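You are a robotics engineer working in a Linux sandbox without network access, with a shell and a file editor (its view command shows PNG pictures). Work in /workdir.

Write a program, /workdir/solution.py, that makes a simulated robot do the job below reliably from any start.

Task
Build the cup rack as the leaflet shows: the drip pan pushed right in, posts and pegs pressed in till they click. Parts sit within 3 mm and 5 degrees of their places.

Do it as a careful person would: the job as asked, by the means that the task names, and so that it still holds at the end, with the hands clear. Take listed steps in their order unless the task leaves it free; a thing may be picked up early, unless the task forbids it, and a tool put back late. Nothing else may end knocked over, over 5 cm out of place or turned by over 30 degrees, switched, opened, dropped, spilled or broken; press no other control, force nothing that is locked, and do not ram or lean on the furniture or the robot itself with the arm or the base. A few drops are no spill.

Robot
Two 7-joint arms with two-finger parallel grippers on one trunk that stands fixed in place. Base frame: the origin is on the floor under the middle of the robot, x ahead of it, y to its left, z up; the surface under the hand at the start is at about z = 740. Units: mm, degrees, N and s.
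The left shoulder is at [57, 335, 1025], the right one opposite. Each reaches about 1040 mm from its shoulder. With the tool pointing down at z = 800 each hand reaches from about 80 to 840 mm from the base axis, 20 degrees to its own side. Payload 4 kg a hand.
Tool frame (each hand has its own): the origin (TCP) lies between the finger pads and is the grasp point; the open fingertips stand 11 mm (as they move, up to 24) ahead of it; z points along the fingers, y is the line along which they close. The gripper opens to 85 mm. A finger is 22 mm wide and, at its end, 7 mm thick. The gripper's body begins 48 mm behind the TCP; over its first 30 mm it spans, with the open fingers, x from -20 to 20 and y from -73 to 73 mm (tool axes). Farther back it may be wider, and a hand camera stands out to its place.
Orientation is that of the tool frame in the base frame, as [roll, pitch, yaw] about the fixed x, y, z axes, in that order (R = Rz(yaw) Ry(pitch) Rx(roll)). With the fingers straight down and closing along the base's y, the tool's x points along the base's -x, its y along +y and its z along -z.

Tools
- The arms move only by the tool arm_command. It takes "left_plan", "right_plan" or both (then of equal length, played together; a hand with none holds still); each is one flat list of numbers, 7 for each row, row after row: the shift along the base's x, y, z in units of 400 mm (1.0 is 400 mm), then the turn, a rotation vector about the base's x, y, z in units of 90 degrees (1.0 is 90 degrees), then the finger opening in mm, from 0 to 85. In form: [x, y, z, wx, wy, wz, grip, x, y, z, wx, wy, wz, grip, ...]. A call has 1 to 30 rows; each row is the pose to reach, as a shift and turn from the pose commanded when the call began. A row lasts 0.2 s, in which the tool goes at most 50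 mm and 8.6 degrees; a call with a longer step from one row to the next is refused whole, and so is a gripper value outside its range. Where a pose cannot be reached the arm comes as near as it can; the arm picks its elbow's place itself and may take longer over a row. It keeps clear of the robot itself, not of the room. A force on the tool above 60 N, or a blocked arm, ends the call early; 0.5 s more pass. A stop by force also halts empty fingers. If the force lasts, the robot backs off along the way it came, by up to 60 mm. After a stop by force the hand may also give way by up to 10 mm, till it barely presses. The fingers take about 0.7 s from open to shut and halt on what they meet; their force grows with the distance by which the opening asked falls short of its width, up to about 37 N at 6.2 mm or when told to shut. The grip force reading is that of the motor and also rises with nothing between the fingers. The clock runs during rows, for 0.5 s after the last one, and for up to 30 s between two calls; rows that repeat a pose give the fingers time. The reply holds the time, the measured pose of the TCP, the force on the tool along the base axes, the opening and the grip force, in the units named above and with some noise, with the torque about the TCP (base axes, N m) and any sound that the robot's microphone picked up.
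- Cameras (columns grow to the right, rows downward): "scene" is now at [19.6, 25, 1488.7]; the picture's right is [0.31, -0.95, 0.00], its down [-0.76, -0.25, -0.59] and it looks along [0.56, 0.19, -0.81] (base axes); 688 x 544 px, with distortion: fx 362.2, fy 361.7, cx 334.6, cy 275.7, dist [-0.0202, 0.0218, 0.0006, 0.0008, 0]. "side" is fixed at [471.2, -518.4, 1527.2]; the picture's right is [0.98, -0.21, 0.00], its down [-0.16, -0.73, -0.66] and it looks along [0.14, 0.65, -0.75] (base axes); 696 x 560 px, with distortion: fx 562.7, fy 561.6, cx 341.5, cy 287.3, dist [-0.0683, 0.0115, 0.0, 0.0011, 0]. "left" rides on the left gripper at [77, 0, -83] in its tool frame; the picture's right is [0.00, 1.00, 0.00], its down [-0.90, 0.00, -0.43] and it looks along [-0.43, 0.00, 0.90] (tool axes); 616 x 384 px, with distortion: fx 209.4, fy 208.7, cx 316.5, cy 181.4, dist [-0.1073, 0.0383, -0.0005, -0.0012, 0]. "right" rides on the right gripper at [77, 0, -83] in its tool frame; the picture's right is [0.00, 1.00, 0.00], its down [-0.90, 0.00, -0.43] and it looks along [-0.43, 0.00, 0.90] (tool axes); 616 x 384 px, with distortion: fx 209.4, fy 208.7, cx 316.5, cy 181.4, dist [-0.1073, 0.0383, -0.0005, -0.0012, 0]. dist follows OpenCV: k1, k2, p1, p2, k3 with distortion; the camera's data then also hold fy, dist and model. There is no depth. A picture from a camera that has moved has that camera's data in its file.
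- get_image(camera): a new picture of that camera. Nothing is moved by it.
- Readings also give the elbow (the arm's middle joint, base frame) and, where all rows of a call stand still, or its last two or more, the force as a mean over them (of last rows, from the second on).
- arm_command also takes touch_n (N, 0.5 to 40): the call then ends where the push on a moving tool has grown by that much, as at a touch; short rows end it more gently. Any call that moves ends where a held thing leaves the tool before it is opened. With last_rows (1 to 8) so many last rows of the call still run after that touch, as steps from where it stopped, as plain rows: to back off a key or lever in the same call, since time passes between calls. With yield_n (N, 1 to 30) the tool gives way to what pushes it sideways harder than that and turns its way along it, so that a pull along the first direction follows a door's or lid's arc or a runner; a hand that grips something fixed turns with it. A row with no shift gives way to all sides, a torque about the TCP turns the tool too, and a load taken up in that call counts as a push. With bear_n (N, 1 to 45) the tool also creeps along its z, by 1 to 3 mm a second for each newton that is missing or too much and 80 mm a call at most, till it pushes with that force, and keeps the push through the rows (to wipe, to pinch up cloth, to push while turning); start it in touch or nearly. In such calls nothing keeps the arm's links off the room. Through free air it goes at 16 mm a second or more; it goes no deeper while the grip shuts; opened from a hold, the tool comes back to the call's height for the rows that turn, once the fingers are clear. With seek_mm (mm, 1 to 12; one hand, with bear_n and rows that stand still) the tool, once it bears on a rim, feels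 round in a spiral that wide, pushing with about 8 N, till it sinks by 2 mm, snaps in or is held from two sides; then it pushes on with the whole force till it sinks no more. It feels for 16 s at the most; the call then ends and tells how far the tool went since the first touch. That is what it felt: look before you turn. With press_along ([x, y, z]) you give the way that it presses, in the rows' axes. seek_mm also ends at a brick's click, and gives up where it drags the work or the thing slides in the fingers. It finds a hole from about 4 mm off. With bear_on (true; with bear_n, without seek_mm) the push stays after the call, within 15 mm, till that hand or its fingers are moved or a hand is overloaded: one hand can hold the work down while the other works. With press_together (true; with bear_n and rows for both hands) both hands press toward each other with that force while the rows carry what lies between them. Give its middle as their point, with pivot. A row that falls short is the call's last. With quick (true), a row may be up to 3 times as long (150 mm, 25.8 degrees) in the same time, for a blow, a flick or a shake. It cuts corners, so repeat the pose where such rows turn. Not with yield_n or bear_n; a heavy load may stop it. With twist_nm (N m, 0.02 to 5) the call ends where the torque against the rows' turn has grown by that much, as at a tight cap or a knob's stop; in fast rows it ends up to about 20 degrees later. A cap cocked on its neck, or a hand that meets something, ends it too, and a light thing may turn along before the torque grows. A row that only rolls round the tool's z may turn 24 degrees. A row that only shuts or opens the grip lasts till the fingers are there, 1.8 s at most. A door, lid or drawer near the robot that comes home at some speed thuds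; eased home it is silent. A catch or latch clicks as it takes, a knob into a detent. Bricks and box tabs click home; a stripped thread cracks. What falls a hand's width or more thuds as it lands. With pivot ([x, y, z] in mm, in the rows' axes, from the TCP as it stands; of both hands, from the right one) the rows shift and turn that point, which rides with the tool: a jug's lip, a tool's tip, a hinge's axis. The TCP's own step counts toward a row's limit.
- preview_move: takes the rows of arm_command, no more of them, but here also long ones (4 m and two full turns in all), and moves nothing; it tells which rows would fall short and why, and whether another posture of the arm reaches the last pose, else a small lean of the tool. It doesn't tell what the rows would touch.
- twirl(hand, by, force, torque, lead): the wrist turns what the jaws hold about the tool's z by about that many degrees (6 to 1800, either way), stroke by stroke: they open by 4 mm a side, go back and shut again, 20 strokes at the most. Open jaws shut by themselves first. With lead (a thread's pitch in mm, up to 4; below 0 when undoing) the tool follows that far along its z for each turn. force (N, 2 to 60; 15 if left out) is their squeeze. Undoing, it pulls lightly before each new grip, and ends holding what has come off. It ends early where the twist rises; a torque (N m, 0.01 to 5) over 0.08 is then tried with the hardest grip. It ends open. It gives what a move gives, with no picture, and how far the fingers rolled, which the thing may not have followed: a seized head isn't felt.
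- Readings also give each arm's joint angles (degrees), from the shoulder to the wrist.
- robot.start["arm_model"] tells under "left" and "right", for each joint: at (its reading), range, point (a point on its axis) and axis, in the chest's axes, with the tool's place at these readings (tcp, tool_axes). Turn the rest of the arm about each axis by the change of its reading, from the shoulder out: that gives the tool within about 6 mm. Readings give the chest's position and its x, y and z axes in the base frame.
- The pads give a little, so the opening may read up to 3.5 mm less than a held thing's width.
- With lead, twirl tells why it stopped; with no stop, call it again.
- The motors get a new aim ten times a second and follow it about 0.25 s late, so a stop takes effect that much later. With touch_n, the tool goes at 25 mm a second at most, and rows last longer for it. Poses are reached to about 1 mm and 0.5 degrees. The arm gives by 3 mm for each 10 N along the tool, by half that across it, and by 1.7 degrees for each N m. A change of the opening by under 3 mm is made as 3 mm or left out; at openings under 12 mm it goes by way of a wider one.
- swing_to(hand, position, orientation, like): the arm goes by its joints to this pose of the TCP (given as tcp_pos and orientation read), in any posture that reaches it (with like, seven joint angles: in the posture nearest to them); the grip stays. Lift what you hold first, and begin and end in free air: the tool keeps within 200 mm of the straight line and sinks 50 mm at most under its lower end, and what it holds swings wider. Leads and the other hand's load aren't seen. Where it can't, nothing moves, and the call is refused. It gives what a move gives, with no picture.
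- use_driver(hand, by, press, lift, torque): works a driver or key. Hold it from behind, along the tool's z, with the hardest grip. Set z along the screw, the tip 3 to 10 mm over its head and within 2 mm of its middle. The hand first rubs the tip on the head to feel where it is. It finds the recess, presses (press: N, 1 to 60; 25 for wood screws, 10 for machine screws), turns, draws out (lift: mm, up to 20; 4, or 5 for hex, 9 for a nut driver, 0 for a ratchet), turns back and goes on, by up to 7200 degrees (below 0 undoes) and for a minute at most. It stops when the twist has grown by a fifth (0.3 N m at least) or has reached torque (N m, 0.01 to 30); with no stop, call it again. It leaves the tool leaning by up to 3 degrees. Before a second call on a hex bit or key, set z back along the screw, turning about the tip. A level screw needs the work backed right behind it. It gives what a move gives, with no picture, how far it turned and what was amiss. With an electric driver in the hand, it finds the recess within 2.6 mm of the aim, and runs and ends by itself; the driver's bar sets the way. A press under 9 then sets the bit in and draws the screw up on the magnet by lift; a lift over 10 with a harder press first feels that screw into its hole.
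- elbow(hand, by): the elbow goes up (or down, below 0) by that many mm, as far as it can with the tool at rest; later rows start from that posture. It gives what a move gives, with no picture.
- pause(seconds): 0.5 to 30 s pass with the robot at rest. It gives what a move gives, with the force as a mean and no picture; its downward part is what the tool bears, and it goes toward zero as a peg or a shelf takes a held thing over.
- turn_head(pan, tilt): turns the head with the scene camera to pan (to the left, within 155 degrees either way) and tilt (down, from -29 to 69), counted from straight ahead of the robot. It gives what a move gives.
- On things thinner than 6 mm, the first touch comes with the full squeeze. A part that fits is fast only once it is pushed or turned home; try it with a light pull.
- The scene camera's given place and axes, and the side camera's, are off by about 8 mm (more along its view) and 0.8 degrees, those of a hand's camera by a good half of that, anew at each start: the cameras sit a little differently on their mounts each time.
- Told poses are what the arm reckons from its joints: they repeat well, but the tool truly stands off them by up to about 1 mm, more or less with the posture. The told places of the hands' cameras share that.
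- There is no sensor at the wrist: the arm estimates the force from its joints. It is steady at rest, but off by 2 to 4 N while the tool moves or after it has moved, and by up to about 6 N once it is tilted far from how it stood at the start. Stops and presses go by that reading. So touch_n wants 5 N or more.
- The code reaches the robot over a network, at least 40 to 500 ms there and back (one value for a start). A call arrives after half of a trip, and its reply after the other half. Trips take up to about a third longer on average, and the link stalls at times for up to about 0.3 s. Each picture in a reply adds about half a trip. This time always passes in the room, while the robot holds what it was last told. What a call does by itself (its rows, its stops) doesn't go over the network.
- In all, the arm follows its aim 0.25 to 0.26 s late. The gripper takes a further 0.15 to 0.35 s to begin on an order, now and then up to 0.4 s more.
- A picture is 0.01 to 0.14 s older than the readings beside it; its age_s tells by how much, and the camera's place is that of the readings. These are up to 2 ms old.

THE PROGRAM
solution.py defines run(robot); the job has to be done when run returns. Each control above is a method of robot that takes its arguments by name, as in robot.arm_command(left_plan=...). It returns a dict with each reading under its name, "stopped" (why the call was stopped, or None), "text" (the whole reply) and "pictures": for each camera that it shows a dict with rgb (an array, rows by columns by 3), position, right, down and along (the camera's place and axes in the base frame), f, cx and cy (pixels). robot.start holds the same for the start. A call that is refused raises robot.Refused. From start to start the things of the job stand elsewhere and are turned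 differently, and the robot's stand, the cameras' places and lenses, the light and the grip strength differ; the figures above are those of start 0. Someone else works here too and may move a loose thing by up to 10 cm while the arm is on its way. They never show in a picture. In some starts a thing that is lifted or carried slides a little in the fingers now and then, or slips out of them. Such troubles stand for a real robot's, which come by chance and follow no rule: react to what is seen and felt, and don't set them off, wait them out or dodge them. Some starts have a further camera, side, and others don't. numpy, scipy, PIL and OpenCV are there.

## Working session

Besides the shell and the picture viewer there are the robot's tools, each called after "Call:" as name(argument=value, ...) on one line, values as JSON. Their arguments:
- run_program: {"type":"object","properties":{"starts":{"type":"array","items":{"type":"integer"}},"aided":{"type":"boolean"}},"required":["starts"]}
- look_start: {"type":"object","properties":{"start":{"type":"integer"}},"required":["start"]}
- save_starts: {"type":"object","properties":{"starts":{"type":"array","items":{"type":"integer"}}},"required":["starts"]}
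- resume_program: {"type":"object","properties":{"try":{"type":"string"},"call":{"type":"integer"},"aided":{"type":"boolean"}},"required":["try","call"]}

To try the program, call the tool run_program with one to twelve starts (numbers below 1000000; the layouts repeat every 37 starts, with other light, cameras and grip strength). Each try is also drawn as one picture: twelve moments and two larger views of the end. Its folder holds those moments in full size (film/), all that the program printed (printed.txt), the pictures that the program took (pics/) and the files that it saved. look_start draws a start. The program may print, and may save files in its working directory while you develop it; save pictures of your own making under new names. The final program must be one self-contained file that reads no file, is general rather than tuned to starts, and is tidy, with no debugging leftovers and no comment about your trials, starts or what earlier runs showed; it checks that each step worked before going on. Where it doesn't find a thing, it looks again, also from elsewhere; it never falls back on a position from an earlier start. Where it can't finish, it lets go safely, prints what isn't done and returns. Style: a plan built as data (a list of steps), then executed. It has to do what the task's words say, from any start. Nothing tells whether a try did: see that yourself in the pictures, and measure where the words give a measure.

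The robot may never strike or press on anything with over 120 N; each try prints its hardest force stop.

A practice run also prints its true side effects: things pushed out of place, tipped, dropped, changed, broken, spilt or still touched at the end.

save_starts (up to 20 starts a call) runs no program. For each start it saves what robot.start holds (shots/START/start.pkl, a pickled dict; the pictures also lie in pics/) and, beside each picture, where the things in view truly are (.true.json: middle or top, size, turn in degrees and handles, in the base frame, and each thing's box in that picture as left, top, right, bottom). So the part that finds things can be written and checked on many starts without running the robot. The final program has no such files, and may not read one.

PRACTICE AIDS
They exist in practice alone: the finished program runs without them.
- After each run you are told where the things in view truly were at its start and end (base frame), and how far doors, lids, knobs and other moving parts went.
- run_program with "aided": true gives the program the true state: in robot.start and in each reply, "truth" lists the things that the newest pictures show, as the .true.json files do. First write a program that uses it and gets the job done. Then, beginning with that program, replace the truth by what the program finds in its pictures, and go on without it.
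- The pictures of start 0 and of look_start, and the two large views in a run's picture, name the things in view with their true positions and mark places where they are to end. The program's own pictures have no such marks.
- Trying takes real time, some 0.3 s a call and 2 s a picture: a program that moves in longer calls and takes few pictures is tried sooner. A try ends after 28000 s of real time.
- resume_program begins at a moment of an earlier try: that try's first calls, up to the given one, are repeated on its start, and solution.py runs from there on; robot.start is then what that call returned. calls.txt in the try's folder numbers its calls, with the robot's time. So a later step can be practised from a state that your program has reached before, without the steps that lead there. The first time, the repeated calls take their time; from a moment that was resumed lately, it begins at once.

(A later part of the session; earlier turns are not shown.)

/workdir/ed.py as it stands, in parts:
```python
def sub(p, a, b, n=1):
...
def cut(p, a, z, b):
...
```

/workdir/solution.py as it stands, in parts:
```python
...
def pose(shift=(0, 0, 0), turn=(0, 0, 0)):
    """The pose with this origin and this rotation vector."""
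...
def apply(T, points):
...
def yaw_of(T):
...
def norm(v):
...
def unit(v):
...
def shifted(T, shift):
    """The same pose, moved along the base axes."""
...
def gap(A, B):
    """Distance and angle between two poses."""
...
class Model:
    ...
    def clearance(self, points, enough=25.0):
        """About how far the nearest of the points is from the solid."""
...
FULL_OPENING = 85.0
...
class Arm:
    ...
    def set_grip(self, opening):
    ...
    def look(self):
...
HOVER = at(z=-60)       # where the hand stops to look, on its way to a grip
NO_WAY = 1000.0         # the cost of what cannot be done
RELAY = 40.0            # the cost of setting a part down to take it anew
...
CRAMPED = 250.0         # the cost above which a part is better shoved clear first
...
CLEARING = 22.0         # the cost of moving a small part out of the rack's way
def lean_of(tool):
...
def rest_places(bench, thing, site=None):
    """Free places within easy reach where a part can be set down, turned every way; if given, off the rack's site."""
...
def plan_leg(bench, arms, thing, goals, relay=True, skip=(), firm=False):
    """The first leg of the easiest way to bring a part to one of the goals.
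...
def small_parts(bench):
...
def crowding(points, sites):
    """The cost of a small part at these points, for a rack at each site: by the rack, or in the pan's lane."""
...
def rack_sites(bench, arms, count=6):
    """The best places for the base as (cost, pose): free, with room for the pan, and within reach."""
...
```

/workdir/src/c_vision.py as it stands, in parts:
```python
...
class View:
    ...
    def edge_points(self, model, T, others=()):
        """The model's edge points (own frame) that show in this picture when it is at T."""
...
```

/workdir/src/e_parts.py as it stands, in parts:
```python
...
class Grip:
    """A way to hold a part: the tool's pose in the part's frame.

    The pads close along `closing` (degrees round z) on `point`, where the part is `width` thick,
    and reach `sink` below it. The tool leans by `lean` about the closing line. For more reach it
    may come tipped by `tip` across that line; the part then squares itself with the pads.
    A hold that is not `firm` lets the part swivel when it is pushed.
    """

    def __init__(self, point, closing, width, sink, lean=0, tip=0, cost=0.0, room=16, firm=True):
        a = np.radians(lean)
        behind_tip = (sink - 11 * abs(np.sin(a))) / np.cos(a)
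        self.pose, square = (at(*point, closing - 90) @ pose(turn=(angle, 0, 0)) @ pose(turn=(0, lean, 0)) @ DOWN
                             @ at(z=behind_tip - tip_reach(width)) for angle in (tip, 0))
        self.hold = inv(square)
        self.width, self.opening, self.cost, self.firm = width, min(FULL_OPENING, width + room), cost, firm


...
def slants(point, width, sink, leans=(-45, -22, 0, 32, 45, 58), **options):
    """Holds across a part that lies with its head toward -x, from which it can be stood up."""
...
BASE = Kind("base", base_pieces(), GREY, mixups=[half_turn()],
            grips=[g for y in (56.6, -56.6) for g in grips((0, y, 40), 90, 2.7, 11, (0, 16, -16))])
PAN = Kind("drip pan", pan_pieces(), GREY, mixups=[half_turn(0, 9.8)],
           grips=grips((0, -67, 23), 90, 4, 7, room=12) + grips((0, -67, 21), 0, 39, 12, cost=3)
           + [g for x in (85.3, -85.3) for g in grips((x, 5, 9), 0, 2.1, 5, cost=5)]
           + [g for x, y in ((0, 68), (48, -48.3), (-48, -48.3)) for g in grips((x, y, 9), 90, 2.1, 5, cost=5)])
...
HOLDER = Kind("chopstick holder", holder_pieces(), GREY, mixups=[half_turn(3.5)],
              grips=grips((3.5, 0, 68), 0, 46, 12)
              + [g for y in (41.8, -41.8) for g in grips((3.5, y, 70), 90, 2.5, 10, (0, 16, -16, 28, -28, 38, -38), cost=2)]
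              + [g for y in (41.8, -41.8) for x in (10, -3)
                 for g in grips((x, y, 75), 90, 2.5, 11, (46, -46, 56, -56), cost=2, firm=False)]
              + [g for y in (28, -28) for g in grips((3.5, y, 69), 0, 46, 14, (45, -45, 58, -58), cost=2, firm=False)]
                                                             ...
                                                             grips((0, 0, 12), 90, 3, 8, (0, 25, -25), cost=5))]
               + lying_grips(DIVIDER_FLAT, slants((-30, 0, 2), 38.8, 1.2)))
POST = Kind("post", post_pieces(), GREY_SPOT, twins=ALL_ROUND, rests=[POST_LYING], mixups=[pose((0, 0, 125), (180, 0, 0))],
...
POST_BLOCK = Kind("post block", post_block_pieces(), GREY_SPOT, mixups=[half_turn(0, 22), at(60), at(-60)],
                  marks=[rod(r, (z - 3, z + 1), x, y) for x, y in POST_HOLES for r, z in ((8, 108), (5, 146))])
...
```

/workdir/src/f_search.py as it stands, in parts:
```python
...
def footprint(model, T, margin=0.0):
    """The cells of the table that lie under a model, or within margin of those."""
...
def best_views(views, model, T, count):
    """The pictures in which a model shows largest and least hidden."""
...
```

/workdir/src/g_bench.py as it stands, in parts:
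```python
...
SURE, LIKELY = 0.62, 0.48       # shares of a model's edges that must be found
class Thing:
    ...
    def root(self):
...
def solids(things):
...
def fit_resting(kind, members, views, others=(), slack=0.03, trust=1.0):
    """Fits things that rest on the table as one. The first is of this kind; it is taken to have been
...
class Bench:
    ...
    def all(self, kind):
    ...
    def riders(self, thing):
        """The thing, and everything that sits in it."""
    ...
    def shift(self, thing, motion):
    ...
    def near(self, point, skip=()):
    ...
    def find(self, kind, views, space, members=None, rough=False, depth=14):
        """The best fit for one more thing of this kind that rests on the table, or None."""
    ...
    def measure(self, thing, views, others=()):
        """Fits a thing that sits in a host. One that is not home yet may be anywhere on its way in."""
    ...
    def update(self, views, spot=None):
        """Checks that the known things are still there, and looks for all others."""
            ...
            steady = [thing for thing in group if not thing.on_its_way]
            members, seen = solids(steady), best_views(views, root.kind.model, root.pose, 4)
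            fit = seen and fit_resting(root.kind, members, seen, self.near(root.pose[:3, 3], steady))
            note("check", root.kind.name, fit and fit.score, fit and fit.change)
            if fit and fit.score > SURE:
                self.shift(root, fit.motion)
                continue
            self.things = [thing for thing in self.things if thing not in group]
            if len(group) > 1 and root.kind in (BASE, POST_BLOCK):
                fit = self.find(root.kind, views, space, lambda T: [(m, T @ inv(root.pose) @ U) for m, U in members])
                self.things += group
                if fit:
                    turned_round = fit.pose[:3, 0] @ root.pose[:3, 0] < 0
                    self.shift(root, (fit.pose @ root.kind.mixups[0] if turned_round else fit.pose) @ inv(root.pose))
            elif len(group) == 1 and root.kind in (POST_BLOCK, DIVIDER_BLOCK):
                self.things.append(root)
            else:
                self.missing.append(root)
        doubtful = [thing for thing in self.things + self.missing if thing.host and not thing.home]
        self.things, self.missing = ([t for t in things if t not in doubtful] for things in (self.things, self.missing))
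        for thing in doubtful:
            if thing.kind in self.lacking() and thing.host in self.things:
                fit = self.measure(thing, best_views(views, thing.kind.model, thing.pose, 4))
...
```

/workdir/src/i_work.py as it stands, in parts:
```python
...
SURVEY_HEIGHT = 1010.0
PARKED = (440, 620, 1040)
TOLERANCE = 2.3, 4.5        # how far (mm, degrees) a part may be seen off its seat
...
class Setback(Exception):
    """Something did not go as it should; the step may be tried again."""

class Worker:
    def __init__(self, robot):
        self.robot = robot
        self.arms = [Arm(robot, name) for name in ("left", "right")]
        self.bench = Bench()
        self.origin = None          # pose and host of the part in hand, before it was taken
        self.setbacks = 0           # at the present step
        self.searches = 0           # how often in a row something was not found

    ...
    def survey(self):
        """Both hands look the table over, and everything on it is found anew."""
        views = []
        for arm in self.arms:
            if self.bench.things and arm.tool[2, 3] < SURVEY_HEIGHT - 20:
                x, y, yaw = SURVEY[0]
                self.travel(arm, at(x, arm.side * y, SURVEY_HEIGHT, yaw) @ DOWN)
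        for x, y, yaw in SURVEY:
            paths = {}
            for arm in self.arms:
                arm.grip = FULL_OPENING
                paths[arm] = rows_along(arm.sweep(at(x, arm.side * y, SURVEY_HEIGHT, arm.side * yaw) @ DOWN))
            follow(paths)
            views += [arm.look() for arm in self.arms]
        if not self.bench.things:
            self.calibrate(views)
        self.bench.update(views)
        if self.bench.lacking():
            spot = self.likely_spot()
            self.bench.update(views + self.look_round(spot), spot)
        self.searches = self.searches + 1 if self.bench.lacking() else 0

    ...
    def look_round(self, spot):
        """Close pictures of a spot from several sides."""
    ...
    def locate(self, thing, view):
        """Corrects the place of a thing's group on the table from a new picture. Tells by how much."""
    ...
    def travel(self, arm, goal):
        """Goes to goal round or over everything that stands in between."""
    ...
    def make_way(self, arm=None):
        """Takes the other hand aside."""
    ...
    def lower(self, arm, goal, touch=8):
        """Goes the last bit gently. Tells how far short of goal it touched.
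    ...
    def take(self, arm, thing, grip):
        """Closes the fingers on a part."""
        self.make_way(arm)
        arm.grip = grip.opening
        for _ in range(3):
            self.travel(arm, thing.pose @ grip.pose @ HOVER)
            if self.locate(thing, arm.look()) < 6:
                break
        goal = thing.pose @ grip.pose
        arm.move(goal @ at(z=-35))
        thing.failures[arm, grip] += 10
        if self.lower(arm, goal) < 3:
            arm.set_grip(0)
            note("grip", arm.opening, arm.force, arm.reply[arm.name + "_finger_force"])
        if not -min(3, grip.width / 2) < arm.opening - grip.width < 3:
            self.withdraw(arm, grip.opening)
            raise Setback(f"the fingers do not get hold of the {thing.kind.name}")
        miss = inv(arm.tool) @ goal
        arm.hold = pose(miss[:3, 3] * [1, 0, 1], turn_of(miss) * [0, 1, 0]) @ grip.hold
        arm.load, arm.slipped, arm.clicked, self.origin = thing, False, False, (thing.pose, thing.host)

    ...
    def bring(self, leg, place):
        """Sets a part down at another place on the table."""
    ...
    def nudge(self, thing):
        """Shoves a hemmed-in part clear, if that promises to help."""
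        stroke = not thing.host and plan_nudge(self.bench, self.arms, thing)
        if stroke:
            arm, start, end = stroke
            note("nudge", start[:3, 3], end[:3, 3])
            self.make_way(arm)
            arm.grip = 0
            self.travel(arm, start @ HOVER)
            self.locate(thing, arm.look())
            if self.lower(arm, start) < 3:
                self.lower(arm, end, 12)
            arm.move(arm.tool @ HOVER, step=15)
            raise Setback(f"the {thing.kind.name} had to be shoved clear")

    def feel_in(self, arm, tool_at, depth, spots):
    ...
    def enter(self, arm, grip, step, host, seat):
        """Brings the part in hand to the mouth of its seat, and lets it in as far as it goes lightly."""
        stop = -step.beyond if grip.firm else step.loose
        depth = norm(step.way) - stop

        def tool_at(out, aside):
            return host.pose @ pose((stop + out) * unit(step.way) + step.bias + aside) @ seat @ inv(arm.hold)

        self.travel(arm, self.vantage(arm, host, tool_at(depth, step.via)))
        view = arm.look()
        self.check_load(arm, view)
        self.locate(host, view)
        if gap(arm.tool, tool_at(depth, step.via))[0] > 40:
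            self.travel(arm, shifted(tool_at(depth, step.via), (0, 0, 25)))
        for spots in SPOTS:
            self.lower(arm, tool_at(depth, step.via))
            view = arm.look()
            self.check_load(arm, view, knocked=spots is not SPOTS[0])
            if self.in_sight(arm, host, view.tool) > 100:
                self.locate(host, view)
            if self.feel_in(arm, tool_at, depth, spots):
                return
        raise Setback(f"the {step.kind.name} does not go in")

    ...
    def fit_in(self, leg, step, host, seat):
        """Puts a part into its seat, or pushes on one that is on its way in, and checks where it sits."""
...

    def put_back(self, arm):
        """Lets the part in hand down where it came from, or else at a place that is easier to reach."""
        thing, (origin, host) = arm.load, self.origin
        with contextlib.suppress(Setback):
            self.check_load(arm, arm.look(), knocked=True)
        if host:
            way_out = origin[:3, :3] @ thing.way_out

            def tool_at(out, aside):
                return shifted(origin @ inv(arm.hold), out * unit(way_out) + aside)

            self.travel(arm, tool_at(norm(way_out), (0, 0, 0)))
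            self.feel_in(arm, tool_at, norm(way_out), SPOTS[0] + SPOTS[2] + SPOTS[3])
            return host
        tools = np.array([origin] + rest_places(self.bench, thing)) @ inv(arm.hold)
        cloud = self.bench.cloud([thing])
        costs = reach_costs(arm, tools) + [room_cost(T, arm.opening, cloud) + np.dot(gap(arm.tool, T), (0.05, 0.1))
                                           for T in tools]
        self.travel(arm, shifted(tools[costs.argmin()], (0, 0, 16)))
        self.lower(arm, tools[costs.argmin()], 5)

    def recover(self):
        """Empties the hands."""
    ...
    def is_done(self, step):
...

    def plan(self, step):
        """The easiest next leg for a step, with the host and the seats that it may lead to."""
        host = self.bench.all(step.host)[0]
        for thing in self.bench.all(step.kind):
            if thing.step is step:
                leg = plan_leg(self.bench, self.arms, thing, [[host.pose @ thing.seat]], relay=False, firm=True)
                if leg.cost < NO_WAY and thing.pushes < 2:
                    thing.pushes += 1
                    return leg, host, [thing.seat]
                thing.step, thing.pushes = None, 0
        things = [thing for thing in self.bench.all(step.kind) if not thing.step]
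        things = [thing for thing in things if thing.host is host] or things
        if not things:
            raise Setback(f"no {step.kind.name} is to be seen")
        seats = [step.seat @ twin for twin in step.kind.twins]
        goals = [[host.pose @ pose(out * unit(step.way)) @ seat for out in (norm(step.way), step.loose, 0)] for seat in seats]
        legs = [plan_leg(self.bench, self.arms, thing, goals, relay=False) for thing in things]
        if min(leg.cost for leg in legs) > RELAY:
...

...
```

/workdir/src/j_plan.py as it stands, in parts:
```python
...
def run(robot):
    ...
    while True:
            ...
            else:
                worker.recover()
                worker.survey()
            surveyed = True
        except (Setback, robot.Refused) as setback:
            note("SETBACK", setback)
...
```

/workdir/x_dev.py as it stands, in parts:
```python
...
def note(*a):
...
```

View /workdir/v/a.png

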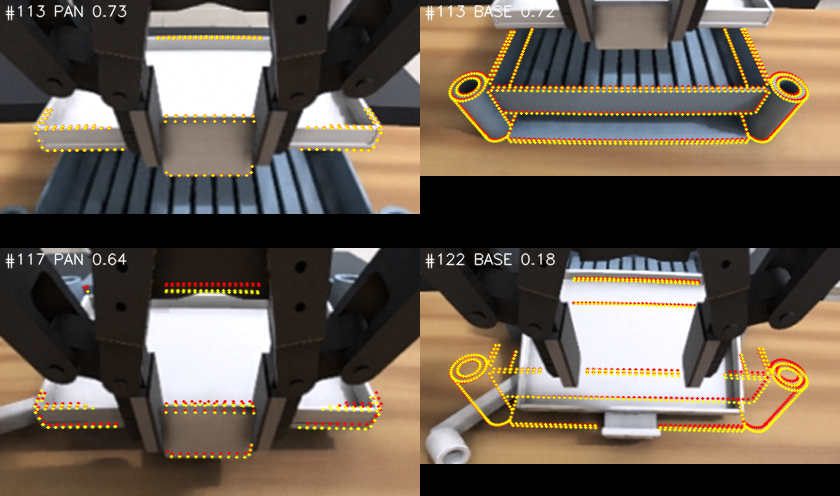

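```bash
cd /workdir && python3 - <<'EOF'
from ed import *
# flat things: the fingertips brush the table
sub('e_parts.py','''    A hold that is not `firm` lets the part swivel when it is pushed.
''','''    A hold that is not `firm` lets the part swivel when it is pushed. For a flat part the hand
    aims deeper by `dig`, so that the fingertips brush the table.
''')
sub('e_parts.py','room=16, firm=True):','room=16, firm=True, dig=0):')
sub('e_parts.py','''        self.width, self.opening, self.cost, self.firm = width, min(FULL_OPENING, width + room), cost, firm
''','''        self.width, self.opening = width, min(FULL_OPENING, width + room)
        self.cost, self.firm, self.dig = cost, firm, dig
''')
sub('e_parts.py','slants((-30, 0, 2), 38.8, 1.2))','slants((-30, 0, 2), 38.8, 1.2, dig=3))')
sub('i_work.py','''        if self.lower(arm, goal) < 3:
            arm.set_grip(0)''','''        if self.lower(arm, shifted(goal, (0, 0, -grip.dig))) < 3 + grip.dig:
            arm.set_grip(0)''')
# replan
sub('i_work.py','''class Worker:''','''class Replan(Exception):
    """Things stand otherwise than the present leg was planned for."""


class Worker:''')
sub('i_work.py','''        for _ in range(3):
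            self.travel(arm, thing.pose @ grip.pose @ HOVER)
            if self.locate(thing, arm.look()) < 6:
                break
''','''        self.travel(arm, thing.pose @ grip.pose @ HOVER)
        if self.locate(thing, arm.look()) > 6:
            raise Replan
''')
sub('i_work.py','''            raise Setback(f"the {thing.kind.name} had to be shoved clear")
''','''            self.survey()
            raise Replan
''')
sub('i_work.py','''            self.lower(arm, tool_at(depth, step.via))
            view''','''            if self.lower(arm, tool_at(depth, step.via)) > 4:
                raise Setback(f"something is in the way of the {step.kind.name}")
            view''')
cut('i_work.py','''    def plan(self, step):''',None,'''    def in_the_way(self, step, host):
        """The loose parts that lie where the part of this step has to pass."""
        poses = [host.pose @ pose(shift) @ step.seat for shift in
                 [*np.linspace((0, 0, 0), step.way, 4), np.add(step.way, step.via), np.add(step.way, (0, 0, 20))]]
        return [thing for thing in self.bench.things if thing.kind.grips and not thing.host and not thing.step
                and min(step.kind.model.clearance(apply(inv(T) @ thing.pose, thing.kind.model.skin)) for T in poses) < 3]

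    def clear_away(self, thing, site):
        """Moves a loose part off the rack's site, if it can be gripped."""
        places = rest_places(self.bench, thing, site)
        leg = places and plan_leg(self.bench, self.arms, thing, [[place] for place in places], False)
        note("clear", thing.kind.name, leg and leg.cost)
        if leg and leg.cost > CRAMPED:
            self.nudge(thing)
        if leg and leg.cost < NO_WAY:
            self.bring(leg, places[leg.goal])

    def plan(self, step, host):
        """The easiest next leg for a step, with the seats that it may lead to."""
        for thing in self.bench.all(step.kind):
            if thing.step is step:
                leg = plan_leg(self.bench, self.arms, thing, [[host.pose @ thing.seat]], relay=False, firm=True)
                if leg.cost < NO_WAY and thing.pushes < 2:
                    thing.pushes += 1
                    return leg, [thing.seat]
                thing.step, thing.pushes = None, 0
        things = [thing for thing in self.bench.all(step.kind) if not thing.step]
        things = [thing for thing in things if thing.host is host or thing in self.in_the_way(step, host)] or things
        if not things:
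            raise Setback(f"no {step.kind.name} is to be seen")
        seats = [step.seat @ twin for twin in step.kind.twins]
        goals = [[host.pose @ pose(out * unit(step.way)) @ seat for out in (norm(step.way), step.loose, 0)]
                 for seat in seats]
        legs = [plan_leg(self.bench, self.arms, thing, goals, relay=False) for thing in things]
        if min(leg.cost for leg in legs) > RELAY:
            legs = [plan_leg(self.bench, self.arms, thing, goals) for thing in things]
        return min(legs, key=lambda leg: leg.cost), seats

    def place_base(self, step):
        """Clears a site for the rack and sets the base there."""
        if not self.bench.all(BASE):
            raise Setback("no base is to be seen")
        base, small = self.bench.all(BASE)[0], small_parts(self.bench)
        sites = [(cost + plan_leg(self.bench, self.arms, base, [[site]], False, small).cost, site)
                 for cost, site in rack_sites(self.bench, self.arms)]
        if not sites:
            raise Setback("there is no room for the rack")
        cost, site = min(sites, key=lambda entry: entry[0])
        note("site", cost, site[:2, 3], yaw_of(site))
        for thing in small:
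            if crowding(apply(thing.pose, thing.kind.model.corners[::4]), site[None])[0] > CLEARING:
                self.clear_away(thing, site)
        if gap(site, base.pose)[0] > 0.1:
            leg = plan_leg(self.bench, self.arms, base, [[site]], False)
            if leg.cost >= NO_WAY:
                raise Setback("there is no way to bring the base to a free site")
            self.bring(leg, site)
        base.step, base.home = step, True

    def advance(self, step):
        """Carries out the next leg of a step."""
        host = self.bench.all(step.host)[0]
        for thing in self.in_the_way(step, host):
            if thing.kind is not step.kind:
                self.clear_away(thing, host.root.pose)
        leg, seats = self.plan(step, host)
        note("leg", step.kind.name, leg.cost, leg.arm.name, leg.grip.pose[:3, 3], lean_of(leg.thing.pose @ leg.grip.pose), leg.goal)
        if leg.cost > CRAMPED:
            self.nudge(leg.thing)
        if leg.cost >= NO_WAY:
            raise Setback(f"there is no way to bring the {step.kind.name} to its place")
        if leg.place is None:
            self.fit_in(leg, step, host, seats[leg.goal])
        else:
            self.bring(leg, leg.place)

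    def do(self, step):
        for _ in range(LEGS):
            with contextlib.suppress(Replan):
                self.advance(step) if step.host else self.place_base(step)
            if self.is_done(step):
                return
        raise Setback(f"the {step.kind.name} does not get to its place")
''')
sub('i_work.py','''PARKED =''','''LEGS = 8                    # the most that one try at a step may take
PARKED =''')
cut('g_bench.py','''            if len(group) > 1 and root.kind in (BASE''','''            elif len(group) == 1 and''','''            if root.step or root.kind is POST_BLOCK and len(group) > 1:
                moved = self.find(root.kind, views, space, lambda T: [(m, T @ inv(root.pose) @ U) for m, U in members])
                self.things += group
                if moved and moved.score > (fit.score + 0.04 if fit else 0):
                    turned_round = moved.pose[:3, 0] @ root.pose[:3, 0] < 0
                    self.shift(root, (moved.pose @ root.kind.mixups[0] if turned_round else moved.pose) @ inv(root.pose))
                elif fit and fit.score > LIKELY:
                    self.shift(root, fit.motion)
''')
EOF
./mk.sh x_dev.py; python3 -c "
import solution"
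```

```text
2280 solution.py
```

```bash
cd /workdir && python3 - <<'EOF'
from ed import *
cut('i_work.py','''    def in_the_way(self, step, host):''','''    def clear_away''','''    def in_the_way(self, step, host):
        """The loose things that lie where the part of this step has to pass, and whether there is clutter."""
        poses = [host.pose @ pose(shift) @ step.seat for shift in
                 [*np.linspace((0, 0, 0), step.way, 4), np.add(step.way, step.via), np.add(step.way, (0, 0, 20))]]
        things = [thing for thing in self.bench.things if not thing.host and not thing.step
                  and min(step.kind.model.clearance(apply(inv(T) @ thing.pose, thing.kind.model.skin)) for T in poses) < 3]
        return things, any(self.bench.clutter[footprint(step.kind.model, T)].mean() > 2 for T in poses)

''')
sub('i_work.py','''        things = [thing for thing in things if thing.host is host or thing in self.in_the_way(step, host)] or things''',
'''        things = [thing for thing in things if thing.host is host or thing in first] or things''')
sub('i_work.py','''    def plan(self, step, host):
        """The easiest next leg for a step, with the seats that it may lead to."""''','''    def plan(self, step, host, first):
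        """The easiest next leg for a step, with the seats that it may lead to. Parts in `first` go before others."""''')
sub('i_work.py','''        for thing in self.in_the_way(step, host):
            if thing.kind is not step.kind:
                self.clear_away(thing, host.root.pose)
        leg, seats = self.plan(step, host)''','''        blockers, cluttered = self.in_the_way(step, host)
        if step.kind in (PAN, HOLDER) and (cluttered or not all(thing.kind.grips for thing in blockers)):
            host.step = None
            raise Setback(f"the base has to be moved to make room for the {step.kind.name}")
        for thing in blockers:
            if thing.kind.grips and thing.kind is not step.kind:
                self.clear_away(thing, host.root.pose)
        leg, seats = self.plan(step, host, blockers)''')
sub('g_bench.py','if root.step or root.kind is POST_BLOCK and len(group) > 1:','if root.step or root.kind in (BASE, POST_BLOCK) and len(group) > 1:')
EOF
./mk.sh x_dev.py; cat t12.py | head -40; sed -n 1,30p t23.py
```

```text
2285 solution.py
from off import *
G=src('a_geom','b_hand','c_vision','d_arm','e_parts','f_search','f_strays','g_bench','h_routes','i_work','j_plan'); 
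import off; off.__dict__.update(G); globals().update(G)
off.NAMES={'cup rack base':BASE,'upper tier':TIER,'drip pan':PAN,'chopstick holder':HOLDER,'saucer comb':COMB,'carrying bar':BAR}
off.KINDS={k.name:k for k in (BASE,PAN,COMB,HOLDER,DIVIDER,POST,TIER,PEG,BAR,POST_BLOCK,DIVIDER_BLOCK)}
G['note']=lambda *a:None
class W(Worker):
    def __init__(s,k,paths=False): s.arms=arms_of(k); s.bench=bench_of(k); s.out=[]; s.paths=[] if paths else None
    def go(s,arm,goal):
        if s.paths is not None:
            t=time.time(); P=np.array(plan_path(arm,goal,s.bench)[0]); s.paths.append((arm.load and arm.load.kind.name,P,s.bench.heights([arm.load]),time.time()-t,arm.postures(P)[1].min(), arm.load and np.array([apply(T@arm.hold,arm.load.kind.model.corners)[:,2].min()-740 for T in P])))
        arm.tool=goal; arm.joints=arm.postures([goal])[0][0]
    def pick(s,leg):
        arm,thing,grip=leg.arm,leg.thing,leg.grip
        for o in s.arms:
            if o is not arm: o.tool=at(440,o.side*620,1040,o.side*90)@DOWN; o.joints=o.postures([o.tool])[0][0]
        arm.grip=arm.opening=grip.opening; s.go(arm,thing.pose@grip.pose@HOVER); arm.opening=grip.width; arm.grip=0
        arm.tool=shifted(thing.pose@grip.pose,(0,0,36 if thing.host else 22))
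        arm.load,arm.hold=thing,grip.hold; thing.host=None; s.out.append(f'{thing.kind.name.split()[-1][:4]}:{arm.name[0]}{lean_of(thing.pose@grip.pose):.0f}')
    def bring(s,leg,place):
        s.pick(leg); s.go(leg.arm,shifted(place@inv(leg.arm.hold),(0,0,16))); leg.thing.pose=place; s.out[-1]+='>'; leg.arm.load=None; leg.arm.tool=shifted(leg.arm.tool,(0,0,44))
    def fit_in(s,leg,step,host,seat):
        t=leg.thing; again=t.step is step
        if not again: s.pick(leg); s.go(leg.arm,shifted(host.pose@pose(step.way)@seat@inv(leg.arm.hold),(0,0,25))); leg.arm.load=None
        t.pose=host.pose@seat; t.host=host; t.step=step; t.seat=seat; t.home=leg.grip.firm; leg.arm.tool=t.pose@leg.grip.pose@HOVER
        s.out[-1]+=f'+{leg.cost:.0f}' if again else f'/{lean_of(t.pose@leg.grip.pose):.0f}({leg.cost:.0f})'
    def play(s):
        for st in PLAN:
            try: s.do(st)
            except Setback as e: s.out.append('FAIL '+str(e)); break
        return s
if __name__=='__main__':
  for k in map(int,sys.argv[1:]):
    t=time.time(); w=W(k).play()
    print(k,f'{time.time()-t:.0f}s',' '.join(w.out),flush=True)
from t12 import *
import t18
def show(leg): return (round(leg.cost),leg.arm.name,leg.grip.pose[:3,3].round().tolist(),round(lean_of(leg.thing.pose@leg.grip.pose)),leg.goal,None if leg.place is None else (leg.place[:3,3].round().tolist(),leg.place[2,:3].round(1).tolist(),round(lean_of(leg.place@leg.grip.pose))))
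def play(run,call,kind,T,host_seat=None):
    k=int(run.split('start')[1])%37; w=W(k); b,vs=t18.real_bench(run,call); w.bench=b
    step=[s for s in PLAN if s.kind is kind][-1]
    for t in b.all(kind):
        if t.host and t.host.kind is step.host: t.step=PLAN[0]
    b.things=[t for t in b.things if t.kind is not kind or t.step]; th=Thing(kind,T); b.things.append(th); print(kind.name)
    for _ in range(4):
        t0=time.time(); leg,host,seats=w.plan(step); print('  ',show(leg),round(time.time()-t0,1))
        if leg.place is None or leg.cost>=NO_WAY: break
        th.pose=shifted(leg.place,(0,0,-height_over_table(th,leg.place)))
def lay(kind,turn,x,y,yaw):
    T=at(x,y,0,yaw)@pose(turn=turn); return shifted(T,(0,0,TABLE-apply(T,kind.model.corners)[:,2].min()))
if __name__=='__main__':
    for turn in ((90,0,0),(0,90,0),(0,-82,0)): play('013_start6',138,HOLDER,lay(HOLDER,turn,700,400,40))
    play('013_start6',138,HOLDER,lay(HOLDER,(90,0,0),900,-306,-40))
    for turn in ((0,90,0),(0,-90,0)): play('013_start0',402,BAR,lay(BAR,turn,600,300,20))
    w=W(14); b,vs=t18.real_bench('017_start14',310)
    for th in b.all(PEG):
        if not th.host:
            t0=time.time(); s=plan_nudge(b,w.arms,th); print(th.pose[:3,3].round(),th.pose[:3,2].round(1),s and (s[0].name,s[1][:3,3].round(),s[2][:3,3].round(),round(yaw_of(s[1]))),round(time.time()-t0,1))
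```

```bash
cd /workdir && python3 - <<'EOF'
from ed import *
sub('i_work.py','''    def put_back(self, arm):''','''    def inspect(self):
        """Looks the rack over from all sides; what has left its seat is no longer done."""
        base = self.bench.all(BASE)[0]
        views = self.look_round(base.pose[:2, 3])
        self.bench.update(views)
        for thing in self.bench.riders(base)[1:]:
            thing.home = False
            seen = best_views(views, thing.kind.model, thing.pose, 5)
            fit = self.bench.measure(thing, seen)
            seated = inv(thing.host.pose) @ fit.pose
            note("inspect", thing.kind.name, fit.score, sum(len(v.edge_points(thing.kind.model, thing.pose, self.bench.near(thing.pose[:3, 3], [thing]))[0]) for v in seen), apply(seated, thing.kind.model.middle) - apply(thing.seat, thing.kind.model.middle), gap(seated, thing.seat)[1])
            thing.home = True

    def put_back(self, arm):''')
sub('i_work.py','''        self.bench.update(views)
        for thing in self.bench.riders(base)[1:]:''','''        rack = self.bench.riders(base)
        self.bench.shift(base, fit_resting(BASE, solids(rack), views, self.bench.near(base.pose[:3, 3], rack)).motion)
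        for thing in rack[1:]:''')
sub('j_plan.py','''        worker.recover()
        worker.make_way()''','''        worker.recover()
        if index is None:
            worker.inspect()
        worker.make_way()''')
EOF
./mk.sh x_dev.py; python3 t12.py 5 2>&1 | tail -3
```

```text
2301 solution.py
5 77s base:r16> pan:r16> pan:r0/0(16) comb:l32> comb:l0/0(0) hold:r16/16(5) divi:l16/16(5) post:r0/0(0) post:l16/16(1) post:r0/0(0) post:r16/16(1) tier:l0/0(0) peg:r32> peg:l0/0(0) peg:r32> peg:l0/0(0) peg:r45> peg:l0/0(0) bar:r16/16(1) bar:l16/16(2)
```

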